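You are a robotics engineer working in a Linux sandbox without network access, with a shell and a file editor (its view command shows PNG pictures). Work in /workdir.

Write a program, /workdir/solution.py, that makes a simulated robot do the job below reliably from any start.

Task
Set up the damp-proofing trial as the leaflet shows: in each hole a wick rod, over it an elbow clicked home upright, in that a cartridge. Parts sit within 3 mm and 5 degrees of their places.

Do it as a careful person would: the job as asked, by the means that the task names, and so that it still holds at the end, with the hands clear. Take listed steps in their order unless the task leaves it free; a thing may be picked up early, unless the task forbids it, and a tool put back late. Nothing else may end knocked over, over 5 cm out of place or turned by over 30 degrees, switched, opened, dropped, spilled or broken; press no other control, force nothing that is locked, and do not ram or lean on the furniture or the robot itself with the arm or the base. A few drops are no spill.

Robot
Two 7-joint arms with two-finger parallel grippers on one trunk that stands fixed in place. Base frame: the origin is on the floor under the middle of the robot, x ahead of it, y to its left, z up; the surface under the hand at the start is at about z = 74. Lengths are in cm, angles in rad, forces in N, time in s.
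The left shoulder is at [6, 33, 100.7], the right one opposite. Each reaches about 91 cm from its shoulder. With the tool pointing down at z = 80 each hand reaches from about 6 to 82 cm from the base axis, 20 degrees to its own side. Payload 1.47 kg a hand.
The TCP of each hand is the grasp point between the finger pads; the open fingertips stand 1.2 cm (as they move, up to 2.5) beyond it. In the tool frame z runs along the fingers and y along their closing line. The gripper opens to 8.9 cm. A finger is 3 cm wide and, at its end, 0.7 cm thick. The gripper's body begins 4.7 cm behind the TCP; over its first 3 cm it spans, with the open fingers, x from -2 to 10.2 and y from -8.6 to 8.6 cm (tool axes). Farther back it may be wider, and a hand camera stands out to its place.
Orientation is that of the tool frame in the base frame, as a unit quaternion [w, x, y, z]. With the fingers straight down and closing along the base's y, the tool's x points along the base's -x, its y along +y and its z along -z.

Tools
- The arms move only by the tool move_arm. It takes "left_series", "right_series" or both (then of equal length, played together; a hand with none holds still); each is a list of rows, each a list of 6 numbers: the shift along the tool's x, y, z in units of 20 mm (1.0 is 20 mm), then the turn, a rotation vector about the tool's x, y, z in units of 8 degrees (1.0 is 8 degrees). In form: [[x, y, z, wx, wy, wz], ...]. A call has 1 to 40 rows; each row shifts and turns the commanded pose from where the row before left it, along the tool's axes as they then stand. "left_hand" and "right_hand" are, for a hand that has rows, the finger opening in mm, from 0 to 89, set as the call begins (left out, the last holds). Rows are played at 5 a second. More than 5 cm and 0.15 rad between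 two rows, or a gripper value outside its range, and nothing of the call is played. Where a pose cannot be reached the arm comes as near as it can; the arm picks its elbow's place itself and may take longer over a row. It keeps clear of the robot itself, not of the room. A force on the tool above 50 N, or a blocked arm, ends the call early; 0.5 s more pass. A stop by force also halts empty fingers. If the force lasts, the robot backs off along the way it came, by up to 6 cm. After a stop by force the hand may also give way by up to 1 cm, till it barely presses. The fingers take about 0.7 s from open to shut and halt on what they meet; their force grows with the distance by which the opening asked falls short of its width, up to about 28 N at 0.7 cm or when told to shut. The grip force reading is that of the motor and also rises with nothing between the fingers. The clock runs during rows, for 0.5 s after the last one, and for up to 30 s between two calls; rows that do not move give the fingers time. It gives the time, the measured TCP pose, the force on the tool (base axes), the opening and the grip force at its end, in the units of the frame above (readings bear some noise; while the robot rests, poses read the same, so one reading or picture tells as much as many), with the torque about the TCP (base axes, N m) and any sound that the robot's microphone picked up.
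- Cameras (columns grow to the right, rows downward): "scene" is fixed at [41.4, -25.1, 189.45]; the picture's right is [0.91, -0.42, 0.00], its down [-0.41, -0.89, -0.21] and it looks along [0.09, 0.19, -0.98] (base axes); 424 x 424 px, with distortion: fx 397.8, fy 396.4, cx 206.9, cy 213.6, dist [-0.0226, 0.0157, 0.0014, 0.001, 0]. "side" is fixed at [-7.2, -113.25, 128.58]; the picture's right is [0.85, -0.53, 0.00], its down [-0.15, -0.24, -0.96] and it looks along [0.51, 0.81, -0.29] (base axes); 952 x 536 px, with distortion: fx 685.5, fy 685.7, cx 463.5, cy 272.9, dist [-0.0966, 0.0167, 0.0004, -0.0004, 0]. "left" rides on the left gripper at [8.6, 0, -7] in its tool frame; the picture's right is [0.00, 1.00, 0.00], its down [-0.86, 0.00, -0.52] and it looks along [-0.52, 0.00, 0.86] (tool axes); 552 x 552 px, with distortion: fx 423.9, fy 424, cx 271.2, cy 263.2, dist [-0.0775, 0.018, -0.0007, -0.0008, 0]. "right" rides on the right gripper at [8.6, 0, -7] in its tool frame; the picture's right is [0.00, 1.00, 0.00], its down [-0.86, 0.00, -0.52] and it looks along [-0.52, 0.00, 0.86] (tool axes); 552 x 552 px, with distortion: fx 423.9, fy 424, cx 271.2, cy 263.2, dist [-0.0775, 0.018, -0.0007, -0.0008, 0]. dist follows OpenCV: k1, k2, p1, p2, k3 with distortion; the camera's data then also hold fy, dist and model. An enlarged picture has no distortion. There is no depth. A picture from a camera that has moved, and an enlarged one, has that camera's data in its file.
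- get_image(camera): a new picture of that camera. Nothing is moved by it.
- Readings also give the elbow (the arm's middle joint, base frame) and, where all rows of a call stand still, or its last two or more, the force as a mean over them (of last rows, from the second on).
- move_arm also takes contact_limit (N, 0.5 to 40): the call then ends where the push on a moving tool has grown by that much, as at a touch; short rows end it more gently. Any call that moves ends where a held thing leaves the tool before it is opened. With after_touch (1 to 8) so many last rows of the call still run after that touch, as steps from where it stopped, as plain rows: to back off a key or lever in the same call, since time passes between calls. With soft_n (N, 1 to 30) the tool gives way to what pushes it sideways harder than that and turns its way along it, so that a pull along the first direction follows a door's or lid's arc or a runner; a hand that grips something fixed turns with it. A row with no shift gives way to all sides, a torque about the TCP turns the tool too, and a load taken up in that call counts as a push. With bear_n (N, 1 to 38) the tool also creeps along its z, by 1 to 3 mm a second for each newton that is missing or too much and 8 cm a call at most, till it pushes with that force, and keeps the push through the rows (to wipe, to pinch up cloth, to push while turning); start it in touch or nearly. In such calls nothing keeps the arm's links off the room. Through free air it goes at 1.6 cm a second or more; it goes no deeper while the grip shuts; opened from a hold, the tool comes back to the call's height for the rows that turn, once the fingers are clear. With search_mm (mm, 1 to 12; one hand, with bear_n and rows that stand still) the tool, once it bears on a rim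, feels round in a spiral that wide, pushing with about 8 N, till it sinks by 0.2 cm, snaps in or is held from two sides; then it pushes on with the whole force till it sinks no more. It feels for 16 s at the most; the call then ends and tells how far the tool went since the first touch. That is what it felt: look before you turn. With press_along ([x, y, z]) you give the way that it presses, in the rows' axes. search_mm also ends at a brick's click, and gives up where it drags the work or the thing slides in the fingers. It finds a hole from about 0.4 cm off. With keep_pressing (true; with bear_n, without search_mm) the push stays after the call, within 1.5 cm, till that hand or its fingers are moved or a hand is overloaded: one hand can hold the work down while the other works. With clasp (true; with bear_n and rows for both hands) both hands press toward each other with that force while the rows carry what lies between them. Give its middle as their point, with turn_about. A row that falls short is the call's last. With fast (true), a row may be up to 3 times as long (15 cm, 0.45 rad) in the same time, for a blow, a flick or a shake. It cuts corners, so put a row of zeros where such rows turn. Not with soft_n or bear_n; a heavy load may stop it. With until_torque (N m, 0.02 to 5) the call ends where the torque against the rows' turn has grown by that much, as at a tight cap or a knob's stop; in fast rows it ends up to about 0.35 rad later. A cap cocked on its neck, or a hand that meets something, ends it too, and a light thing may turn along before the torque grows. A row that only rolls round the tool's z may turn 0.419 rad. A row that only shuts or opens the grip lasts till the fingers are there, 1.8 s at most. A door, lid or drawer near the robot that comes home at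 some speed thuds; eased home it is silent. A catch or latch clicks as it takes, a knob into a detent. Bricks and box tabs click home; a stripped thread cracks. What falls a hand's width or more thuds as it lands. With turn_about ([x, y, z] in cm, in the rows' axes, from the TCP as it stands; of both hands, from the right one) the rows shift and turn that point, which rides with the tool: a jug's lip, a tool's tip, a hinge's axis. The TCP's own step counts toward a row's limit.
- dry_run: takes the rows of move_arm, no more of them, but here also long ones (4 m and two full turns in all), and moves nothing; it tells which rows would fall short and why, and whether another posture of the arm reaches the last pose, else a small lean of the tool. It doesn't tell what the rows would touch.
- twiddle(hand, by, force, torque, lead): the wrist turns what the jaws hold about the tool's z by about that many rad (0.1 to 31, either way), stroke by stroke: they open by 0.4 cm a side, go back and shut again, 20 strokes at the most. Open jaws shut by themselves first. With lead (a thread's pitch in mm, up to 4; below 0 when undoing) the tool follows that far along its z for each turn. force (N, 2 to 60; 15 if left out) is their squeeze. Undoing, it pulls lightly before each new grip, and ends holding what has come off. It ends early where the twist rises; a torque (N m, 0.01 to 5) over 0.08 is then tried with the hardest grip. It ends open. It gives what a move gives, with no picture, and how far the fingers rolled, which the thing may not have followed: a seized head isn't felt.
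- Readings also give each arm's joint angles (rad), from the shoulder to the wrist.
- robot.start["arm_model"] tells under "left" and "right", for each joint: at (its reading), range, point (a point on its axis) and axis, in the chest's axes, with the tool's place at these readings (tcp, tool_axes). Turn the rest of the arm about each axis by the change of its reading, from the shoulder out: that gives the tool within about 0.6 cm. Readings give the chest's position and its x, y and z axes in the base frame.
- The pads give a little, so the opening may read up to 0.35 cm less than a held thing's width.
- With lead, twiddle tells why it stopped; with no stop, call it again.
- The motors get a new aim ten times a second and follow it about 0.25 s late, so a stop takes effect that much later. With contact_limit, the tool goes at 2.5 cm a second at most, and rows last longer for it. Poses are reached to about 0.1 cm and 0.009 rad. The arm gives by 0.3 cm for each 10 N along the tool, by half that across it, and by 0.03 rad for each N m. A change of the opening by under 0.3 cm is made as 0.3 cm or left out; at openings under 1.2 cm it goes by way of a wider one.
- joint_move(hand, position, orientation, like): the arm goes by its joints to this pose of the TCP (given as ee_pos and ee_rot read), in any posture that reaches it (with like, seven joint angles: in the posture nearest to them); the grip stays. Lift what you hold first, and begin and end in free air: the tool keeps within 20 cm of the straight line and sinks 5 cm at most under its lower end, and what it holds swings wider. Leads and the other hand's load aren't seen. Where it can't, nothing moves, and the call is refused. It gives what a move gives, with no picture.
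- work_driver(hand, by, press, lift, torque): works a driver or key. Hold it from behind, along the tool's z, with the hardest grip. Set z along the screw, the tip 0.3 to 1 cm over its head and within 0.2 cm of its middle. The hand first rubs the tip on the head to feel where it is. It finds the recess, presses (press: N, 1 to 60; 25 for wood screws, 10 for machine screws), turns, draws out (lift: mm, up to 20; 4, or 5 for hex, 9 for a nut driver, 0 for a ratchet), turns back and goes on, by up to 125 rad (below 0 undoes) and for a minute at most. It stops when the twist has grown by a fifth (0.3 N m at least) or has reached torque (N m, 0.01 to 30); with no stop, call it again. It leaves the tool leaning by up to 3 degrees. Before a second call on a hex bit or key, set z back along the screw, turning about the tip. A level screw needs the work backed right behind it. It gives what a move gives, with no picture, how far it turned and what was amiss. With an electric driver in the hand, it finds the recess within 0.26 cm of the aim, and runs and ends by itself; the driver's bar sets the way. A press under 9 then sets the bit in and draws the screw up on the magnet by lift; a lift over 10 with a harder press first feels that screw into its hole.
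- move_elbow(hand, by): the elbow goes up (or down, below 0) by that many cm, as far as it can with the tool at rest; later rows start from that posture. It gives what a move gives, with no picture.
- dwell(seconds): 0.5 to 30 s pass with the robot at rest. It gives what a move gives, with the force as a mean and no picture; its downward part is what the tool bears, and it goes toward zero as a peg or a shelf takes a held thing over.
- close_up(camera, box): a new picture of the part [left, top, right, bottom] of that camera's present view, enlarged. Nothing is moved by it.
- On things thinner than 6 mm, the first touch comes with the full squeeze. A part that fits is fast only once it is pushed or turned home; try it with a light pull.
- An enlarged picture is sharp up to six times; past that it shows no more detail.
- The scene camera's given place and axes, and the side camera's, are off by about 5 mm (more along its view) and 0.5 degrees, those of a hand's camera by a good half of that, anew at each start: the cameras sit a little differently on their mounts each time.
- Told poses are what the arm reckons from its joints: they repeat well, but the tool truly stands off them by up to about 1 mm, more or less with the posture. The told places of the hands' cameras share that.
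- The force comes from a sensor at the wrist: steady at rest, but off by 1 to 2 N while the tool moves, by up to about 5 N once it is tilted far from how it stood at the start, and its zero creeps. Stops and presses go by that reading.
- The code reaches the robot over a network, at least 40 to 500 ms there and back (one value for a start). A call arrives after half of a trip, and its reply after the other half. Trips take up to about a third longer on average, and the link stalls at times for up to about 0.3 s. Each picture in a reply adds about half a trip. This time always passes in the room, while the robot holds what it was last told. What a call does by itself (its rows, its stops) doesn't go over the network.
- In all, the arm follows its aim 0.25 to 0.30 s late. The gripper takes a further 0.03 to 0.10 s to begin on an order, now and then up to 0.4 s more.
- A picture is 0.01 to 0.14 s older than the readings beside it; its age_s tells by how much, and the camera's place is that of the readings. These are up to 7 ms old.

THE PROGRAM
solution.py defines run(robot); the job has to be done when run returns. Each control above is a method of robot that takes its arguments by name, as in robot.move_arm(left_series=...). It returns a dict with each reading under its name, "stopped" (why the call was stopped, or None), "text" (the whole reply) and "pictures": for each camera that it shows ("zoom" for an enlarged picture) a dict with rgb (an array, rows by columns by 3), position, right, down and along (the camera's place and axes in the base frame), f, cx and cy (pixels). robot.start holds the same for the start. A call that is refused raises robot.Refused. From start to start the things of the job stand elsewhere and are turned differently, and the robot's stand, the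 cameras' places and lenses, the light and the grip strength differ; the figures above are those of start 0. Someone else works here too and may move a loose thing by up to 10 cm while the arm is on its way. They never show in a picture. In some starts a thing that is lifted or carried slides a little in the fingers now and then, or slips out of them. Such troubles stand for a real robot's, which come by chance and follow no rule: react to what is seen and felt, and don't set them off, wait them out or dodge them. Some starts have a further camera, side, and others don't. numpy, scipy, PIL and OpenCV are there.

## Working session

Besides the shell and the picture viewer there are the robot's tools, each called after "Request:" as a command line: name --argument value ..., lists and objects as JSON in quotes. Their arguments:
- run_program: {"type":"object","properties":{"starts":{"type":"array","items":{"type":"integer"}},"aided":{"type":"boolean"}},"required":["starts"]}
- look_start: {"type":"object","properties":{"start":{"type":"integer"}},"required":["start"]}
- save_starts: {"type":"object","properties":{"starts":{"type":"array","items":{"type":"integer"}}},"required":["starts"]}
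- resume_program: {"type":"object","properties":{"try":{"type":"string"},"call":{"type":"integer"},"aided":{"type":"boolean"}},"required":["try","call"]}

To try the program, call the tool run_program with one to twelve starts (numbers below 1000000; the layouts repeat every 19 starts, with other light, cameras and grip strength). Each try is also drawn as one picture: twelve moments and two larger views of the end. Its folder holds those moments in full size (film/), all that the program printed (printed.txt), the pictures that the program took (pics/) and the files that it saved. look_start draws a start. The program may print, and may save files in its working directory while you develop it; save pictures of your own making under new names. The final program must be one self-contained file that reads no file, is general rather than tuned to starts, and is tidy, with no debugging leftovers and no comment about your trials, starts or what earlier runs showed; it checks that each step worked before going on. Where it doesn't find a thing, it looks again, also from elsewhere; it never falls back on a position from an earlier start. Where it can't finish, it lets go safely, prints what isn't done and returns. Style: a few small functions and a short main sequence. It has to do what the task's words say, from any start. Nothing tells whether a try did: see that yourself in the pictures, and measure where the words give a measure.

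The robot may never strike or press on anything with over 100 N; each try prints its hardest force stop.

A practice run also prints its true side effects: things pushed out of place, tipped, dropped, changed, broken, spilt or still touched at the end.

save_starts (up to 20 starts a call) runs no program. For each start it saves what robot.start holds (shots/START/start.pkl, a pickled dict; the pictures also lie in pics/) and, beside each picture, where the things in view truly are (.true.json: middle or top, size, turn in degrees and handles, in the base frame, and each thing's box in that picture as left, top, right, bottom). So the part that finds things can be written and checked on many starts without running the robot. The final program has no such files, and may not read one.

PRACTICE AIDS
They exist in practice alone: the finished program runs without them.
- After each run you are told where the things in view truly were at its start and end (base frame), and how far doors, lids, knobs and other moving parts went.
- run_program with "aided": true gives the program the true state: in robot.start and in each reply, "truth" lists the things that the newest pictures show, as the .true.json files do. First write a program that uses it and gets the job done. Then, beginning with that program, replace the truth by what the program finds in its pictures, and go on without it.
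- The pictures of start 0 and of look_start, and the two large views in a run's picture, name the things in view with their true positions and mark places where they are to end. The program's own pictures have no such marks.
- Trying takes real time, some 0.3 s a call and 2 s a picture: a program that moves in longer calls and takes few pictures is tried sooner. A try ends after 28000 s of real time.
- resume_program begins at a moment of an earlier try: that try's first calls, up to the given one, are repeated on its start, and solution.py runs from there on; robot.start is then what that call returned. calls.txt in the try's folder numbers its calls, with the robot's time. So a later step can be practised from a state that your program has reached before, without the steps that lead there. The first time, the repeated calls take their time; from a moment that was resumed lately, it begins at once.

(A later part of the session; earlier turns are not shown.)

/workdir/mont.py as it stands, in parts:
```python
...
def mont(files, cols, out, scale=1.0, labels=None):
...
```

```bash
cd /workdir && ls -la . src runs | head -100
```

```text
.:
total 64
drwxr-xr-x  8 agent agent 4096 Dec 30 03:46 .
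drwxr-xr-x 22 root  root  4096 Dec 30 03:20 ..
-rw-r--r--  1 agent agent 2689 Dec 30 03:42 base.py
-rw-r--r--  1 agent agent 1060 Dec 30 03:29 cam.py
-rw-r--r--  1 agent agent 1118 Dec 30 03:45 kin.py
-rw-r--r--  1 agent agent  776 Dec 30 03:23 mont.py
drwxr-xr-x  2 agent agent 4096 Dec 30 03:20 pics
drwxr-xr-x 25 agent agent 4096 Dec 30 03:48 runs
drwxr-xr-x 21 agent agent 4096 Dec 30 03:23 shots
-rw-r--r--  1 agent agent 7302 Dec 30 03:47 solution.py
drwxr-xr-x  2 agent agent 4096 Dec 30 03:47 src
drwxr-xr-x  3 agent agent 4096 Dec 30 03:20 start0
-rw-r--r--  1 agent agent  840 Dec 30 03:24 truth.py
drwxr-xr-x  2 agent agent 4096 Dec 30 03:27 v

runs:
total 100
drwxr-xr-x 25 agent agent 4096 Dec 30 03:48 .
drwxr-xr-x  8 agent agent 4096 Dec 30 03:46 ..
drwxr-xr-x  4 agent agent 4096 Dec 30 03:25 002_start0
drwxr-xr-x  4 agent agent 4096 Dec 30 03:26 003_start0
drwxr-xr-x  4 agent agent 4096 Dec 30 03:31 004_start0
drwxr-xr-x  4 agent agent 4096 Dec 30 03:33 005_start0
drwxr-xr-x  4 agent agent 4096 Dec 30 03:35 006_start0
drwxr-xr-x  4 agent agent 4096 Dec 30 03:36 007_start0
drwxr-xr-x  4 agent agent 4096 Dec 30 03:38 008_start0
drwxr-xr-x  4 agent agent 4096 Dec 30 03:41 009_start0
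drwxr-xr-x  4 agent agent 4096 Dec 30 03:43 010_start0
drwxr-xr-x  4 agent agent 4096 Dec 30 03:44 011_start0
drwxr-xr-x  4 agent agent 4096 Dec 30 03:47 012_start19
drwxr-xr-x  4 agent agent 4096 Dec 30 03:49 013_start20
drwxr-xr-x  4 agent agent 4096 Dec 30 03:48 013_start21
drwxr-xr-x  4 agent agent 4096 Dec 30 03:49 013_start22
drwxr-xr-x  4 agent agent 4096 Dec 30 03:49 013_start25
drwxr-xr-x  4 agent agent 4096 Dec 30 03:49 013_start26
drwxr-xr-x  4 agent agent 4096 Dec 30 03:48 013_start27
drwxr-xr-x  4 agent agent 4096 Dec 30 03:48 013_start29
drwxr-xr-x  4 agent agent 4096 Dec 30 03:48 013_start30
drwxr-xr-x  4 agent agent 4096 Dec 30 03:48 013_start31
drwxr-xr-x  4 agent agent 4096 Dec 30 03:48 013_start33
drwxr-xr-x  4 agent agent 4096 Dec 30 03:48 013_start36
drwxr-xr-x  4 agent agent 4096 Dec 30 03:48 013_start37

src:
total 20
drwxr-xr-x 2 agent agent 4096 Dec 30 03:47 .
drwxr-xr-x 8 agent agent 4096 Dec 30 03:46 ..
-rw-r--r-- 1 agent agent 2482 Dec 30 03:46 a_geom.py
-rw-r--r-- 1 agent agent 1370 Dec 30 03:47 collect.py
-rw-r--r-- 1 agent agent 3450 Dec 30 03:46 kin_tmp.py
```

```bash
cd /workdir && cat src/a_geom.py src/kin_tmp.py src/collect.py && cat cam.py truth.py mont.py
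```

```text
"""Damp-proofing trial: a wick rod, an elbow and a cartridge in each hole of the wall."""
import itertools

import cv2
import numpy as np
from scipy.spatial.transform import Rotation


# ---------------------------------------------------------------- poses (4 x 4, cm, degrees)

def frame(position=(0, 0, 0), turn=None):
    pose = np.eye(4)
    pose[:3, 3] = position
    if turn is not None:
        pose[:3, :3] = turn
    return pose


def shift(x=0.0, y=0.0, z=0.0):
    return frame((x, y, z))


def spin(axis, degrees):
    return frame(turn=Rotation.from_euler(axis, degrees, degrees=True).as_matrix())


def twist(vector):
    """The pose made of a shift and a rotation vector."""
    return frame(vector[:3], cv2.Rodrigues(np.asarray(vector[3:], float))[0])


def inverse(pose):
    return frame(-pose[:3, :3].T @ pose[:3, 3], pose[:3, :3].T)


def place(pose, points):
    return np.asarray(points, float) @ pose[:3, :3].T + pose[:3, 3]


def turn_between(a, b):
    """Rotation vector, in base axes, that takes pose a's axes to pose b's."""
    return Rotation.from_matrix(b[:3, :3] @ a[:3, :3].T).as_rotvec()


def distance(a, b):
    return float(np.linalg.norm(a[:3, 3] - b[:3, 3]))


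def angle(a, b):
    return float(np.degrees(np.linalg.norm(turn_between(a, b))))


def heading(vector):
    return float(np.degrees(np.arctan2(vector[1], vector[0])))


def raised(pose, by):
    return shift(z=by) @ pose


def hand_pose(position=(0, 0, 0), yaw=0.0, tilt=0.0):
    """Fingers down and tilted forward toward the yaw's direction; the camera trails behind."""
    return frame(position) @ spin("z", yaw) @ spin("y", 180 - tilt)


def between(a, b, step=3.0, roll=0.0):
    """Poses on the straight way from a to b; roll adds whole turns about the vertical."""
    turn = turn_between(a, b)
    total = np.linalg.norm(turn + (0, 0, 2 * np.pi * roll)) + 0.3 * abs(roll)
    count = int(np.ceil(max(1, distance(a, b) / step, total / 0.13)))
    way = []
    for part in np.arange(1, count + 1) / count:
        axes = spin("z", 360 * roll * part) @ twist(np.r_[0, 0, 0, turn * part]) @ a
        way.append(frame(a[:3, 3] + part * (b[:3, 3] - a[:3, 3]), axes[:3, :3]))
    return way


def rows_along(start, way):
    rows = []
    for before, after in zip([start] + way, way):
        step = inverse(before) @ after
        turn = Rotation.from_matrix(step[:3, :3]).as_rotvec(degrees=True)
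        rows.append(np.r_[step[:3, 3] / 2, turn / 8].tolist())
    return rows


class Kinematics:
    """One arm's joints, to find out where it reaches and in which posture."""

    SWIVELS = np.array([-1.1, -0.8, -0.5, -0.25, 0.0, 0.3, 0.6])

    def __init__(self, start, name):
        model = start["arm_model"][name]
        chest = frame(start["chest position"], np.transpose(start["chest axes"]))
        self.rest, self.limits = np.array(model["at"]), np.array(model["range"])
        self.axes = np.array(model["axis"]) @ chest[:3, :3].T
        self.points = place(chest, model["point"])
        self.tool = chest @ frame(model["tcp"], np.transpose(model["tool_axes"]))
        self.side = 1 if name == "left" else -1

    def forward(self, joints):
        """Tool places, axes and Jacobians for a batch of joint angles."""
        vectors = (joints - self.rest)[:, :, None] * self.axes
        turns = Rotation.from_rotvec(vectors.reshape(-1, 3)).as_matrix().reshape(-1, 7, 3, 3)
        turn, offset = np.tile(np.eye(3), (len(joints), 1, 1)), np.zeros((len(joints), 3))
        axes, points = np.zeros_like(vectors), np.zeros_like(vectors)
        for j in range(7):
            axes[:, j], points[:, j] = turn @ self.axes[j], turn @ self.points[j] + offset
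            turn = turn @ turns[:, j]
            offset = points[:, j] - turn @ self.points[j]
        tcp = turn @ self.tool[:3, 3] + offset
        jacobian = np.concatenate([np.cross(axes, tcp[:, None] - points), 30 * axes], 2)
        return tcp, turn @ self.tool[:3, :3], jacobian.transpose(0, 2, 1)

    def stretch(self, pose):
        """Distance from the shoulder to the wrist; the straight arm spans 64.9 cm."""
        hub = place(pose, (0, 0, -24.7)) - self.points[0]
        along = hub @ pose[:3, 2]
        return float(np.hypot(along, np.linalg.norm(hub - along * pose[:3, 2]) - 7.6))

    def posture(self, pose):
        """Comfortable joint angles for a pose, or None."""
        if self.stretch(pose) > MAX_STRETCH:
            return None
        bearing = np.radians(heading(place(pose, (0, 0, -20)) - self.points[0]))
        joints = np.tile([0, -0.2, 0, 1.7, 0, 1.4, 0.0], (len(self.SWIVELS), 1))
        joints[:, 2] = self.SWIVELS
        joints[:, 0] = -self.side * bearing - self.SWIVELS
        _, turn, jacobian = self.forward(joints)
        roll_axis = jacobian[:, 3:, 6] / 30
        joints[:, 6] = np.arctan2(np.sum(np.cross(turn[:, :, 0], pose[:3, 0]) * roll_axis, 1),
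                                  turn[:, :, 0] @ pose[:3, 0])
        for _ in range(25):
            tcp, turn, jacobian = self.forward(joints)
            off = Rotation.from_matrix(pose[:3, :3] @ turn.transpose(0, 2, 1)).as_rotvec()
            error = np.c_[pose[:3, 3] - tcp, 30 * off]
            if np.abs(error).max() < 0.02:
                break
            jacobian[:, :, 2] = 0
            damped = jacobian @ jacobian.transpose(0, 2, 1) + 2 * np.eye(6)
            change = (jacobian.transpose(0, 2, 1) @ np.linalg.solve(damped, error[:, :, None]))[:, :, 0]
            joints += change / np.maximum(1, np.abs(change).max(1, keepdims=True) / 0.5)
        joints[:, 6] = (joints[:, 6] + np.pi) % (2 * np.pi) - np.pi
        room = np.minimum(joints - self.limits[:, 0], self.limits[:, 1] - joints).min(1)
        cost = np.abs(self.SWIVELS + 0.2) + 4 * np.maximum(0, 0.4 - room)
        cost[(np.abs(error).max(1) > 0.1) | (room < 0.08)] = np.inf
        return joints[cost.argmin()] if np.isfinite(cost.min()) else None
MAX_STRETCH=64.0

import pickle
def run(robot):
    log=[]
    kin={h:Kinematics(robot.start,h) for h in ('left','right')}
    def jump(h,T):
        q=kin[h].posture(T)
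        if q is None: print('no ik',h,T[:3,3]); return
        x,y,z,w=Rotation.from_matrix(T[:3,:3]).as_quat()
        try:
            r=robot.joint_move(hand=h,position=T[:3,3].tolist(),orientation=[w,x,y,z],like=q.tolist())
        except robot.Refused as e:
            print('refused',h,T[:3,3],e); return
        return r
    def look(h,tag,r):
        if r is None: return
        g=robot.get_image(camera=h); p=dict(g['pictures'][h]); p['rgb']=cv2.imencode('.png',p['rgb'])[1]
        log.append(dict(hand=h,tag=tag,pic=p,pos=r[h+'_ee_pos'],rot=r[h+'_ee_rot'],gap=r[h+'_finger_gap'],truth=g.get('truth')))
    jump('right',hand_pose((22,-50,112),-50,0))
    for pos,yaw,tilt,tag in (((33,45,111),0,-11,'survey'),((33,16,111),0,-11,'survey'),((50,35,108),-20,-10,'survey'),((38,22,98),0,25,'wall'),((40,2,98),20,30,'wall'),((22,50,112),50,0,None)):
        r=jump('left',hand_pose(pos,yaw,tilt))
        if tag: look('left',tag,r)
    for pos,yaw,tilt,tag in (((33,-42,111),0,-11,'survey'),((33,-13,111),0,-11,'survey'),((58,-25,108),0,-5,'survey'),((38,-12,98),0,25,'wall'),((40,8,98),-20,30,'wall')):
        look('right',tag,jump('right',hand_pose(pos,yaw,tilt)))
    pickle.dump(log,open('log.pkl','wb'))
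import numpy as np, cv2, json
def load(f):
    f=f.replace('.png','')
    p={k:(np.array(v) if isinstance(v,list) else v) for k,v in json.load(open(f+'.json')).items()}
    p['rgb']=cv2.imread(f+'.png')[:,:,::-1].copy(); return p
def KD(p): return np.array([[p['f'],0,p['cx']],[0,p.get('fy',p['f']),p['cy']],[0,0,1.]]),np.array(p.get('dist',np.zeros(5)),float)
def AX(p): return np.array([p['right'],p['down'],p['along']])
def proj(p,P):
    K,D=KD(p); Q=(np.reshape(P,(-1,3))-p['position'])@AX(p).T
    return cv2.projectPoints(Q,np.zeros(3),np.zeros(3),K,D)[0].reshape(-1,2)
def ray(p,uv):
    K,D=KD(p); q=cv2.undistortPoints(np.reshape(np.array(uv,float),(-1,1,2)),K,D).reshape(-1,2)
    d=np.c_[q,np.ones(len(q))]@AX(p); return d/np.linalg.norm(d,axis=1)[:,None]
def hit(p,uv,axis,val):
    d=ray(p,uv); t=(val-p['position'][axis])/d[:,axis]; return p['position']+d*t[:,None]
def tri(obs):
    A=np.zeros((3,3));b=np.zeros(3)
    for p,uv in obs:
        d=ray(p,uv)[0]; M=np.eye(3)-np.outer(d,d); A+=M; b+=M@p['position']
    return np.linalg.solve(A,b)
import json,glob,pickle
def things(s):
    out={}
    for f in glob.glob(f'shots/{s}/pics/*.true.json'):
        for t in json.load(open(f))['things']:
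            out[(t['name'],tuple(t['centre']))]=t
    return list(out.values())
if __name__=='__main__':
  for s in range(19):
    T=things(s)
    d=pickle.load(open(f'shots/{s}/start.pkl','rb'))
    print('==',s,list(d['pictures']),d['left_ee_pos'],d['right_ee_pos'],d['chest position'], d['arm_model']['left']['point'][0])
    for n in sorted({t['name'] for t in T}):
        L=sorted([t for t in T if t['name']==n],key=lambda t:t['centre'][1])
        if n=='wick rod': L=L[:1]+L[-1:]
        print('  ',n[:10],L[0]['size'],' '.join(f"({t['centre'][0]},{t['centre'][1]},{t['centre'][2]}|{t['yaw']:.0f}"+(f"|T{t['tilt']}" if n=='fluid cartridge' and t['tilt'] else '')+')' for t in L))
import sys, cv2, numpy as np
def mont(files, cols, out, scale=1.0, labels=None):
    ims=[cv2.imread(f) if isinstance(f,str) else f for f in files]
    ims=[cv2.resize(i,None,fx=scale,fy=scale,interpolation=cv2.INTER_AREA if scale<1 else cv2.INTER_CUBIC) for i in ims]
    h=max(i.shape[0] for i in ims); w=max(i.shape[1] for i in ims)
    rows=(len(ims)+cols-1)//cols
    M=np.zeros((rows*h,cols*w,3),np.uint8)
    for k,i in enumerate(ims):
        i=i.copy()
        if labels: cv2.putText(i,str(labels[k]),(4,18),0,0.6,(0,255,255),2)
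        M[k//cols*h:k//cols*h+i.shape[0],k%cols*w:k%cols*w+i.shape[1]]=i
    cv2.imwrite(out,M)
if __name__=='__main__':
    mont(sys.argv[4:],int(sys.argv[2]),sys.argv[1],float(sys.argv[3]),[f.split('/')[-1][:-4] for f in sys.argv[4:]])
```

```bash
cd /workdir && cat base.py; python3 -c "
import json
print(open('shots/0/pics/000_scene.true.json').read()[:3000])" 2>/dev/null || ls shots/0 shots/0/pics
```

```text
import numpy as np, cv2, pickle
from scipy.spatial.transform import Rotation as Rot
np.set_printoptions(precision=2,suppress=True)
def q2R(q): return Rot.from_quat([q[1],q[2],q[3],q[0]]).as_matrix()
def R2q(R):
    q=Rot.from_matrix(R).as_quat(); return [float(q[3]),float(q[0]),float(q[1]),float(q[2])]
DOWN=np.diag([-1.,1,-1])
def Rz(a): return Rot.from_euler('z',a,degrees=True).as_matrix()
def Ry(a): return Rot.from_euler('y',a,degrees=True).as_matrix()
def Rx(a): return Rot.from_euler('x',a,degrees=True).as_matrix()
def rows_to(p0,R0,p1,R1,step=3.0,turn=0.13):
    rv=Rot.from_matrix(R0.T@R1).as_rotvec()
    n=int(max(1,np.ceil(np.linalg.norm(p1-p0)/step),np.ceil(np.linalg.norm(rv)/turn)))
    rows=[];R=R0
    for i in range(n):
        rows.append([float(v) for v in np.r_[R.T@(p1-p0)/n/2,np.degrees(rv/n)/8]])
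        R=R@Rot.from_rotvec(rv/n).as_matrix()
    return rows
class B:
    def __init__(s,robot):
        s.r=robot; s.last=robot.start; s.cmd={h:s.pose(h) for h in ('left','right')}
    def pose(s,h): return np.array(s.last[h+'_ee_pos']),q2R(s.last[h+'_ee_rot'])
    def go(s,h,p=None,R=None,step=3.0,gap=None,hold=0,**k):
        p0,R0=s.cmd[h]
        if R is None: R=R0
        p=p0 if p is None else np.array(p,float)
        rows=rows_to(p0,R0,p,R,step)+[[0.]*6]*hold
        if gap is not None: k[h+'_hand']=gap
        for i in range(0,len(rows),40):
            s.last=s.r.move_arm(**{h+'_series':rows[i:i+40]},**k)
            if s.last['stopped']: break
        p1,R1=s.pose(h)
        s.cmd[h]=(p,R)
        if s.last['stopped'] and np.linalg.norm(p-p0)>0:
            u=(p-p0)/np.linalg.norm(p-p0); s.cmd[h]=(p0+u*((p1-p0)@u),R)
        if 'soft_n' in k or 'bear_n' in k: s.cmd[h]=(p1,R1)
        extra=[l for l in s.last['text'].split('\n') if not l.startswith(('left_','right_','time','chest','left joints','right joints','stops so'))]
        print(p1,'e',p1-p,'a',np.degrees(Rot.from_matrix(R1@R.T).as_rotvec()).round(1),'F',s.last[h+'_ft_force'],'T',s.last[h+'_torque'],'gap',s.last[h+'_finger_gap'],s.last[h+'_finger_force'],'t',s.last['time'],extra)
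        return s.last
    def tr(s,name,near):
        L=[t for t in s.last['truth'] if t['name']==name]
        t=min(L,key=lambda t:np.linalg.norm(np.array(t['centre'])-near)); print('   ',name,t['centre'],t['yaw'],t['tilt'],t['foot_top_z']); return t
def zoom_at(robot,cam,pic,P,half):
    d=np.array(P)-pic['position']; z=d@pic['along']
    u=pic['cx']+pic['f']*(d@pic['right'])/z; v=pic['cy']+pic['f']*(d@pic['down'])/z
    h=half*pic['f']/z
    H,W=pic['rgb'].shape[:2]
    box=[int(max(0,u-h)),int(max(0,v-h)),int(min(W,u+h)),int(min(H,v+h))]
    return robot.close_up(camera=cam,box=box)
{"time_s": 0.0, "things": [{"name": "wick rod", "centre": [41.5, 13.2, 76.0], "size": [1.2, 1.2, 11.4], "yaw": -88.0, "tilt": 90, "foot_top_z": [75.3, 76.7], "box": [138, 174, 173, 193]}, {"name": "fluid cartridge", "centre": [70.7, -39.0, 81.2], "size": [4.2, 4.2, 14.5], "yaw": 169.0, "tilt": 0, "foot_top_z": [74.0, 88.5], "box": [321, 296, 349, 314]}, {"name": "wick rod", "centre": [41.7, 8.7, 76.0], "size": [1.2, 1.2, 11.4], "yaw": -88.0, "tilt": 90, "foot_top_z": [75.3, 76.7], "box": [144, 187, 180, 206]}, {"name": "fluid cartridge", "centre": [54.7, -19.8, 81.2], "size": [4.2, 4.2, 14.5], "yaw": -169.0, "tilt": 0, "foot_top_z": [74.0, 88.5], "box": [237, 254, 256, 273]}, {"name": "wick rod", "centre": [41.8, 4.4, 76.0], "size": [1.2, 1.2, 11.4], "yaw": -88.0, "tilt": 90, "foot_top_z": [75.3, 76.7], "box": [150, 199, 187, 218]}, {"name": "fluid cartridge", "centre": [53.9, -1.0, 81.2], "size": [4.2, 4.2, 14.5], "yaw": 83.0, "tilt": 0, "foot_top_z": [74.0, 88.5], "box": [206, 190, 222, 214]}, {"name": "wick rod", "centre": [41.9, -0.1, 76.0], "size": [1.2, 1.2, 11.4], "yaw": -88.0, "tilt": 90, "foot_top_z": [75.3, 76.7], "box": [165, 213, 194, 229]}, {"name": "fluid cartridge", "centre":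 [48.8, -45.1, 81.2], "size": [4.2, 4.2, 14.5], "yaw": 31.0, "tilt": 0, "foot_top_z": [74.0, 88.5], "box": [259, 354, 281, 377]}, {"name": "wick rod", "centre": [42.0, -4.6, 76.0], "size": [1.2, 1.2, 11.4], "yaw": -88.0, "tilt": 90, "foot_top_z": [75.3, 76.7], "box": [173, 226, 200, 239]}, {"name": "fluid cartridge", "centre": [71.8, -30.5, 81.2], "size": [4.2, 4.2, 14.5], "yaw": 113.0, "tilt": 0, "foot_top_z": [74.0, 88.5], "box": [310, 264, 336, 282]}, {"name": "feed elbow", "centre": [49.7, 45.7, 76.5], "size": [2.7, 5.1, 7.3], "yaw": -114.0, "tilt": 90, "foot_top_z": [74.0, 79.1]}, {"name": "feed elbow", "centre": [41.3, 24.6, 76.5], "size": [2.7, 5.1, 7.3], "yaw": -83.0, "tilt": 90, "foot_top_z": [74.0, 79.1], "box": [128, 144, 153, 162]}, {"name": "feed elbow", "centre": [41.2, 33.1, 76.5], "size": [2.7, 5.1, 7.3], "yaw": -67.0, "tilt": 90, "foot_top_z": [74.0, 79.1], "box": [118, 125, 135, 140]}, {"name": "feed elbow", "centre": [58.9, 40.8, 76.5], "size": [2.7, 5.1, 7.3], "yaw": -81.0, "tilt": 90, "foot_top_z": [74.0, 79.1], "box": [160, 79, 184, 97]}, {"name": "feed elbow", "centre": [55.1, 22.8, 76.5], "size": [2.7, 5.1, 7.3], "yaw": -72.0, "tilt": 90, "foot_top_z": [74.0, 79.1], "box": [173, 130, 195, 151]}, {"name": "wick rest", "centre": [41.8, 4.3, 74.9], "size": [23.0, 8.0, 1.9], "yaw": -88.0, "tilt": 0, "foot_top_z": [74.0, 75.9], "box": [141, 171, 198, 244]}]}
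```

```bash
cd /workdir && python3 truth.py | cut -c1-260; ls start0/pics
```

```text
== 0 ['scene', 'right', 'left', 'side'] [42.54, 18.2, 107.71] [36.55, -14.08, 108.64] [0.0, -0.01, 100.72] [6.0, 33.0, 0.0]
   feed elbow [2.7, 5.1, 7.3] (55.1,22.8,76.5|-72) (41.3,24.6,76.5|-83) (41.2,33.1,76.5|-67) (58.9,40.8,76.5|-81) (49.7,45.7,76.5|-114)
   fluid cart [4.2, 4.2, 14.5] (48.8,-45.1,81.2|31) (70.7,-39.0,81.2|169) (71.8,-30.5,81.2|113) (54.7,-19.8,81.2|-169) (53.9,-1.0,81.2|83)
   wick rest [23.0, 8.0, 1.9] (41.8,4.3,74.9|-88)
   wick rod [1.2, 1.2, 11.4] (42.0,-4.6,76.0|-88) (41.5,13.2,76.0|-88)
== 1 ['scene', 'right', 'left', 'side'] [35.51, 29.67, 112.68] [31.92, -3.13, 113.86] [0.0, -0.02, 100.7] [6.0, 33.0, 0.0]
   feed elbow [2.7, 5.1, 7.3] (38.8,36.8,76.5|-105) (40.4,45.6,76.5|-97) (30.9,46.2,76.5|-95) (44.8,51.2,76.5|-86) (34.4,58.0,76.5|-63)
   fluid cart [4.2, 4.2, 14.5] (41.4,-30.4,81.2|124) (27.3,-25.9,81.2|77) (44.8,-22.1,81.6|-89) (44.8,-11.1,81.2|-66) (44.6,1.1,81.2|-161)
   wick rest [23.0, 8.0, 1.9] (33.3,20.5,74.9|-74)
   wick rod [1.2, 1.2, 11.4] (35.7,11.9,76.0|-74) (30.8,29.1,76.0|-74)
== 2 ['scene', 'right', 'left', 'side'] [37.35, 11.72, 112.67] [36.52, -14.14, 108.92] [0.01, 0.03, 100.68] [6.0, 33.0, 0.0]
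   feed elbow [2.7, 5.1, 7.3] (41.2,25.9,76.5|-99) (49.4,32.0,76.5|-102) (37.8,37.7,76.5|-74) (58.8,41.0,76.5|-73) (45.1,49.6,76.5|-111)
   fluid cart [4.2, 4.2, 14.5] (46.3,-41.0,81.2|-60) (35.2,-17.4,81.2|-39) (43.2,-14.8,81.2|63) (68.4,-9.2,81.2|-88) (45.1,-8.3,76.1|91|T90)
   wick rest [23.0, 8.0, 1.9] (37.7,5.9,74.9|-101)
   wick rod [1.2, 1.2, 11.4] (35.9,-2.8,76.0|-101) (39.4,14.7,76.0|-101)
== 3 ['scene', 'right', 'left', 'side'] [34.63, 18.28, 115.86] [36.88, -13.25, 114.58] [0.01, 0.0, 100.72] [6.0, 33.0, 0.0]
   cartridge  [6.0, 33.0, 2.8] (54.0,-23.0,75.4|-90)
   feed elbow [2.7, 5.1, 7.3] (40.8,36.3,76.5|-103) (60.1,44.4,76.5|-76) (40.5,49.4,76.5|-116) (64.6,54.5,76.5|-77) (50.8,58.6,76.5|-60)
   fluid cart [4.2, 4.2, 14.5] (44.6,-31.9,81.2|90) (65.7,-17.4,81.2|33) (46.2,-14.4,81.2|8) (53.5,-11.4,81.2|-6) (55.8,6.8,81.2|33)
   wick rod [1.2, 1.2, 11.4] (44.9,-5.5,76.0|-92) (45.6,12.4,76.0|-92)
== 4 ['scene', 'right', 'left', 'side'] [32.82, 21.34, 116.91] [36.76, -13.56, 113.95] [-0.0, 0.01, 100.69] [6.0, 33.0, 0.0]
   feed elbow [2.7, 5.1, 7.3] (58.1,29.1,76.5|-53) (48.0,38.0,76.5|-83) (63.5,41.5,76.5|-98) (46.0,49.3,76.5|-61) (63.4,49.4,76.5|-61)
   fluid cart [4.2, 4.2, 14.5] (56.3,-38.9,81.2|-24) (76.2,-36.7,81.2|-133) (51.6,-13.1,81.2|24) (60.0,-12.2,81.2|69) (60.3,1.0,81.2|35)
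   wick rod [1.2, 1.2, 11.4] (47.0,4.5,76.0|-88) (46.4,22.3,76.0|-88)
== 5 ['scene', 'right', 'left', 'side'] [37.71, 26.83, 112.29] [37.54, -11.4, 111.19] [-0.01, 0.01, 100.7] [6.0, 33.0, 0.0]
   feed elbow [2.7, 5.1, 7.3] (38.4,36.6,76.5|-101) (49.3,37.3,76.5|-105) (37.3,42.0,76.5|-90) (58.6,42.3,76.5|-117) (47.5,52.8,76.5|-95)
   fluid cart [4.2, 4.2, 14.5] (47.3,-42.7,81.2|-12) (63.9,-36.7,81.2|-156) (67.2,-21.9,81.2|86) (39.0,-10.1,81.2|49) (48.7,-2.6,81.2|-80)
   wick rest [23.0, 8.0, 1.9] (40.9,18.2,74.9|-100)
   wick rod [1.2, 1.2, 11.4] (39.3,9.4,76.0|-100) (42.4,27.0,76.0|-100)
== 6 ['scene', 'right', 'left', 'side'] [40.24, 22.8, 106.38] [38.36, -7.97, 113.35] [-0.0, -0.0, 100.71] [6.0, 33.0, 0.0]
   feed elbow [2.7, 5.1, 7.3] (29.8,30.2,76.5|-80) (40.7,35.0,76.5|-102) (30.0,36.4,76.5|-93) (51.5,40.3,76.5|-96) (43.9,45.8,76.5|-82)
   fluid cart [4.2, 4.2, 14.5] (26.2,-35.0,81.2|-172) (68.5,-34.8,81.2|27) (55.2,-26.9,81.2|23) (66.9,-20.2,81.2|36) (42.3,-18.1,81.2|153)
   wick rest [23.0, 8.0, 1.9] (35.2,14.2,74.9|-122)
   wick rod [1.2, 1.2, 11.4] (30.5,6.7,76.0|-122) (39.9,21.8,76.0|-122)
== 7 ['scene', 'right', 'left', 'side'] [42.03, 19.37, 107.03] [36.74, -13.51, 109.31] [-0.01, -0.0, 100.69] [6.0, 33.0, 0.0]
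   feed elbow [2.7, 5.1, 7.3] (42.5,27.5,76.5|-87) (32.2,35.4,76.5|-113) (55.8,35.7,76.5|-94) (46.6,36.3,76.5|-83) (30.5,44.6,76.5|-116)
   fluid cart [4.2, 4.2, 14.5] (29.0,-31.3,81.2|14) (78.7,-28.2,81.2|1) (39.6,-19.7,81.2|-178) (32.1,-16.7,81.2|-84) (66.4,-5.4,81.2|-33)
   wick rest [23.0, 8.0, 1.9] (38.6,5.2,74.9|-72)
   wick rod [1.2, 1.2, 11.4] (41.3,-3.3,76.0|-72) (35.8,13.7,76.0|-72)
== 8 ['scene', 'right', 'left', 'side'] [38.09, 8.99, 114.09] [33.51, -20.26, 113.68] [0.01, 0.0, 100.72] [6.0, 33.0, 0.0]
   feed elbow [2.7, 5.1, 7.3] (39.9,17.4,76.5|-114) (49.2,19.1,76.5|-79) (35.6,30.4,76.5|-104) (50.0,33.0,76.5|-89) (46.1,40.0,76.5|-63)
   fluid cart [4.2, 4.2, 14.5] (46.8,-50.3,81.2|-140) (65.8,-49.3,81.2|-50) (35.3,-47.7,81.2|-11) (72.6,-30.4,81.2|55) (48.7,-7.2,81.2|-47)
   wick rest [23.0, 8.0, 1.9] (37.2,-2.2,74.9|-82)
   wick rod [1.2, 1.2, 11.4] (38.5,-11.1,76.0|-82) (35.9,6.6,76.0|-82)
== 9 ['scene', 'right', 'left', 'side'] [40.48, 34.77, 106.69] [38.94, -4.11, 106.19] [0.02, 0.01, 100.71] [6.0, 33.0, 0.0]
   feed elbow [2.7, 5.1, 7.3] (54.9,37.8,76.5|-100) (41.5,40.7,76.5|-72) (63.0,45.4,76.5|-60) (43.5,48.0,76.5|-120) (54.6,54.3,76.5|-98)
   fluid cart [4.2, 4.2, 14.5] (59.5,-36.1,81.2|6) (46.5,-34.6,81.2|1) (61.6,-17.5,81.2|31) (41.5,-13.9,81.2|171) (52.5,-5.1,81.2|9)
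   wick rest [23.0, 8.0, 1.9] (41.8,24.6,74.9|-101)
   wick rod [1.2, 1.2, 11.4] (40.1,15.8,76.0|-101) (43.5,33.3,76.0|-101)
== 10 ['scene', 'right', 'left', 'side'] [46.12, 41.48, 110.07] [46.01, -5.16, 113.11] [0.0, -0.0, 100.69] [6.0, 33.0, 0.0]
   cartridge  [6.0, 33.0, 2.8] (54.0,-18.0,75.4|-90)
   feed elbow [2.7, 5.1, 7.3] (43.8,38.4,76.5|-118) (54.9,46.1,76.5|-73) (43.7,48.1,76.5|-89) (66.4,59.6,76.5|-120) (45.9,62.0,76.5|-119)
   fluid cart [4.2, 4.2, 14.5] (54.1,-29.1,81.2|-103) (77.4,-12.0,81.2|-129) (76.1,3.1,81.2|83) (55.9,12.4,81.2|114) (55.5,23.3,81.2|-158)
   wick rod [1.2, 1.2, 11.4] (41.5,11.5,76.0|-89) (41.2,29.3,76.0|-89)
== 11 ['scene', 'right', 'left', 'side'] [36.74, 13.71, 113.11] [40.12, -23.13, 110.44] [-0.0, 0.01, 100.71] [6.0, 33.0, 0.0]
   cartridge  [6.0, 33.0, 2.8] (39.0,-38.0,75.4|-90)
   feed elbow [2.7, 5.1, 7.3] (27.1,27.8,76.5|-70) (40.1,33.4,76.5|-93) (49.7,36.2,76.5|-73) (34.2,39.2,76.5|-78) (37.0,45.5,76.5|-112)
   fluid cart [4.2, 4.2, 14.5] (32.1,-46.3,81.2|-40) (46.8,-45.9,81.2|-175) (63.8,-29.9,81.2|46) (37.1,-23.0,81.2|143) (38.6,-9.3,81.2|-104)
   wick rod [1.2, 1.2, 11.4] (27.2,-3.6,76.0|-82) (24.7,14.0,76.0|-82)
== 12 ['scene', 'right', 'left', 'side'] [40.98, 39.73, 114.62] [46.31, -0.25, 106.48] [-0.02, 0.0, 100.71] [6.0, 33.0, 0.0]
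   cartridge  [6.0, 33.0, 2.8] (44.0,-23.0,75.4|-90)
   feed elbow [2.7, 5.1, 7.3] (41.4,40.8,76.5|-94) (31.5,43.6,76.5|-100) (30.0,50.0,76.5|-97) (56.1,53.6,76.5|-123) (35.7,58.8,76.5|-75)
   fluid cart [4.2, 4.2, 14.5] (32.0,-34.6,81.2|-113) (48.2,-33.5,81.2|112) (33.8,-15.9,81.2|20) (44.3,-9.1,81.2|163) (30.0,-7.0,81.2|134)
   wick rod [1.2, 1.2, 11.4] (32.4,15.2,76.0|-98) (34.8,32.9,76.0|-98)
== 13 ['scene', 'right', 'left', 'side'] [40.09, 23.21, 106.72] [38.23, -8.35, 107.94] [0.0, -0.01, 100.69] [6.0, 33.0, 0.0]
   feed elbow [2.7, 5.1, 7.3] (38.7,27.7,76.5|-55) (29.8,36.1,76.5|-113) (49.4,46.0,76.5|-92) (27.7,46.3,76.5|-66) (38.0,58.7,76.5|-82)
   fluid cart [4.2, 4.2, 14.5] (37.8,-32.8,81.2|-166) (62.6,-31.1,81.2|53) (62.3,-17.6,81.2|-89) (43.6,-4.4,81.2|113) (39.7,9.0,81.2|72)
   wick rest [23.0, 8.0, 1.9] (29.6,0.7,74.9|-90)
   wick rod [1.2, 1.2, 11.4] (29.6,-8.3,76.0|-90) (29.6,9.6,76.0|-90)
== 14 ['scene', 'right', 'left', 'side'] [36.35, 14.56, 110.57] [37.28, -12.07, 111.87] [-0.0, -0.02, 100.71] [6.0, 33.0, 0.0]
   feed elbow [2.7, 5.1, 7.3] (34.7,24.6,76.5|-64) (48.1,25.8,76.5|-101) (35.8,32.2,76.5|-96) (51.1,35.2,76.5|-94) (38.5,40.1,76.5|-105)
   fluid cart [4.2, 4.2, 14.5] (44.4,-47.7,81.2|-142) (70.7,-30.8,81.2|-109) (53.4,-24.1,81.2|71) (46.0,-21.6,81.2|-99) (51.8,-9.3,81.2|76)
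   wick rest [23.0, 8.0, 1.9] (45.8,10.0,74.9|-83)
   wick rod [1.2, 1.2, 11.4] (46.9,1.2,76.0|-83) (44.8,18.9,76.0|-83)
== 15 ['scene', 'right', 'left', 'side'] [42.52, 18.33, 106.66] [41.08, -21.26, 108.14] [-0.0, -0.01, 100.69] [6.0, 33.0, 0.0]
   feed elbow [2.7, 5.1, 7.3] (32.0,31.5,76.5|-79) (49.2,34.8,76.5|-69) (31.6,36.6,76.5|-87) (48.0,42.1,76.5|-68) (37.3,45.1,76.5|-102)
   fluid cart [4.2, 4.2, 14.5] (49.6,-46.0,81.2|-85) (40.8,-45.3,81.2|43) (32.6,-18.7,81.2|33) (65.3,-14.4,81.2|138) (44.9,-13.5,81.2|114)
   wick rest [23.0, 8.0, 1.9] (40.6,13.4,74.9|-84)
   wick rod [1.2, 1.2, 11.4] (41.5,4.5,76.0|-84) (39.6,22.3,76.0|-84)
== 16 ['scene', 'right', 'left', 'side'] [42.47, 18.32, 107.39] [40.35, -22.68, 108.04] [0.02, -0.01, 100.69] [6.0, 33.0, 0.0]
   cartridge  [6.0, 33.0, 2.8] (49.0,-28.0,75.4|-90)
   feed elbow [2.7, 5.1, 7.3] (37.6,28.4,76.5|-84) (48.9,30.3,76.5|-70) (44.4,40.3,76.5|-69) (59.4,41.4,76.5|-67) (37.6,48.9,76.5|-98)
   fluid cart [4.2, 4.2, 14.5] (54.7,-37.8,81.2|-103) (46.8,-36.2,81.2|-112) (50.1,-17.5,81.2|-179) (37.6,-16.5,81.2|157) (49.6,-6.7,81.2|-92)
   wick rod [1.2, 1.2, 11.4] (34.8,2.3,76.0|-102) (38.6,19.7,76.0|-102)
== 17 ['scene', 'right', 'left', 'side'] [42.49, 18.34, 106.98] [34.47, -18.58, 114.54] [0.01, -0.0, 100.68] [6.0, 33.0, 0.0]
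   feed elbow [2.7, 5.1, 7.3] (41.2,34.4,76.5|-78) (54.2,38.6,76.5|-110) (41.8,46.1,76.5|-103) (57.8,46.9,76.5|-60) (53.9,56.6,76.5|-84)
   fluid cart [4.2, 4.2, 14.5] (45.9,-40.4,81.2|-29) (58.2,-37.0,81.2|31) (74.4,-31.7,81.2|-13) (51.8,-15.9,81.2|-48) (55.6,-4.8,81.2|103)
   wick rest [23.0, 8.0, 1.9] (43.8,13.0,74.9|-109)
   wick rod [1.2, 1.2, 11.4] (40.9,4.5,76.0|-109) (46.7,21.5,76.0|-109)
== 18 ['scene', 'right', 'left', 'side'] [38.34, 7.98, 113.96] [40.73, -21.93, 109.52] [-0.01, -0.01, 100.69] [6.0, 33.0, 0.0]
   cartridge  [6.0, 33.0, 2.8] (49.0,-38.0,75.4|-90)
   feed elbow [2.7, 5.1, 7.3] (45.4,18.9,76.5|-111) (50.8,27.5,76.5|-78) (35.7,35.3,76.5|-82) (52.1,35.6,76.5|-86) (40.9,42.4,76.5|-103)
   fluid cart [4.2, 4.2, 14.5] (46.1,-50.6,81.2|33) (53.4,-49.1,81.2|-71) (74.7,-33.3,81.2|-105) (34.3,-28.5,81.2|-96) (36.4,-20.9,81.2|-113)
   wick rod [1.2, 1.2, 11.4] (37.6,-8.5,76.0|-98) (40.0,9.2,76.0|-98)
000_left.json
000_left.png
000_right.json
000_right.png
000_scene.json
000_scene.png
000_side.json
000_side.png
```

View /workdir/start0/pics/000_side.png

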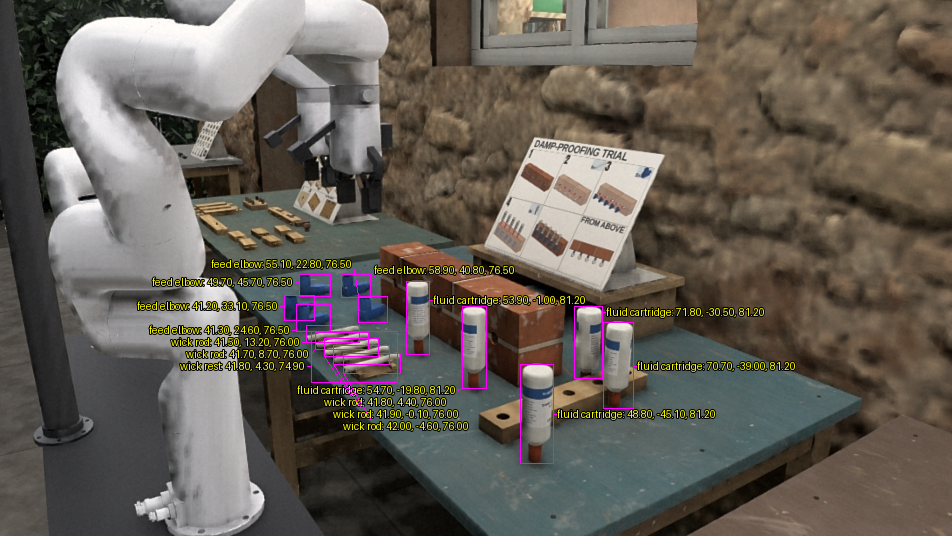

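```bash
cd /workdir && cat > data.py <<'EOF'
import pickle, glob, cv2, numpy as np, re
def runs():
    fs=sorted(glob.glob('runs/01[23]_start*/log.pkl'),key=lambda f:int(re.search(r'start(\d+)',f).group(1)))
    return {int(re.search(r'start(\d+)',f).group(1)):f for f in fs}
def load(f):
    L=pickle.load(open(f,'rb'))
    for e in L:
        if 'pic' in e and e['pic']['rgb'].ndim<3: e['pic']['rgb']=cv2.imdecode(e['pic']['rgb'],1)
    return L
EOF
python3 -c "
import data,mont
R=data.runs()
L=data.load(R[21])
mont.mont([e['pic']['rgb'][:,:,::-1] for e in L],4,'v/a.png',0.75,[e['hand']+e['tag'] for e in L])
print(L[0]['truth'][:2]); print({k:v for k,v in L[0]['pic'].items() if k!='rgb'})
"
```

```text
[{'name': 'wick rod', 'centre': [39.4, 14.7, 76.0], 'size': [1.2, 1.2, 11.4], 'yaw': -101.0, 'tilt': 90, 'foot_top_z': [75.3, 76.7]}, {'name': 'fluid cartridge', 'centre': [43.2, -14.8, 81.2], 'size': [4.2, 4.2, 14.5], 'yaw': 63.0, 'tilt': 0, 'foot_top_z': [74.0, 88.5]}]
{'position': array([ 25.86,  44.88, 119.45]), 'right': array([0.0013, 1.    , 0.0037]), 'down': array([ 0.9398, -0.0024,  0.3416]), 'along': array([ 0.3416,  0.0031, -0.9398]), 'f': 423.9, 'cx': 271.2, 'cy': 263.2, 'fy': 424.0, 'dist': array([-0.0775,  0.018 , -0.0007, -0.0008,  0.    ]), 'model': 'radial', 'age_s': 0.05}
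```

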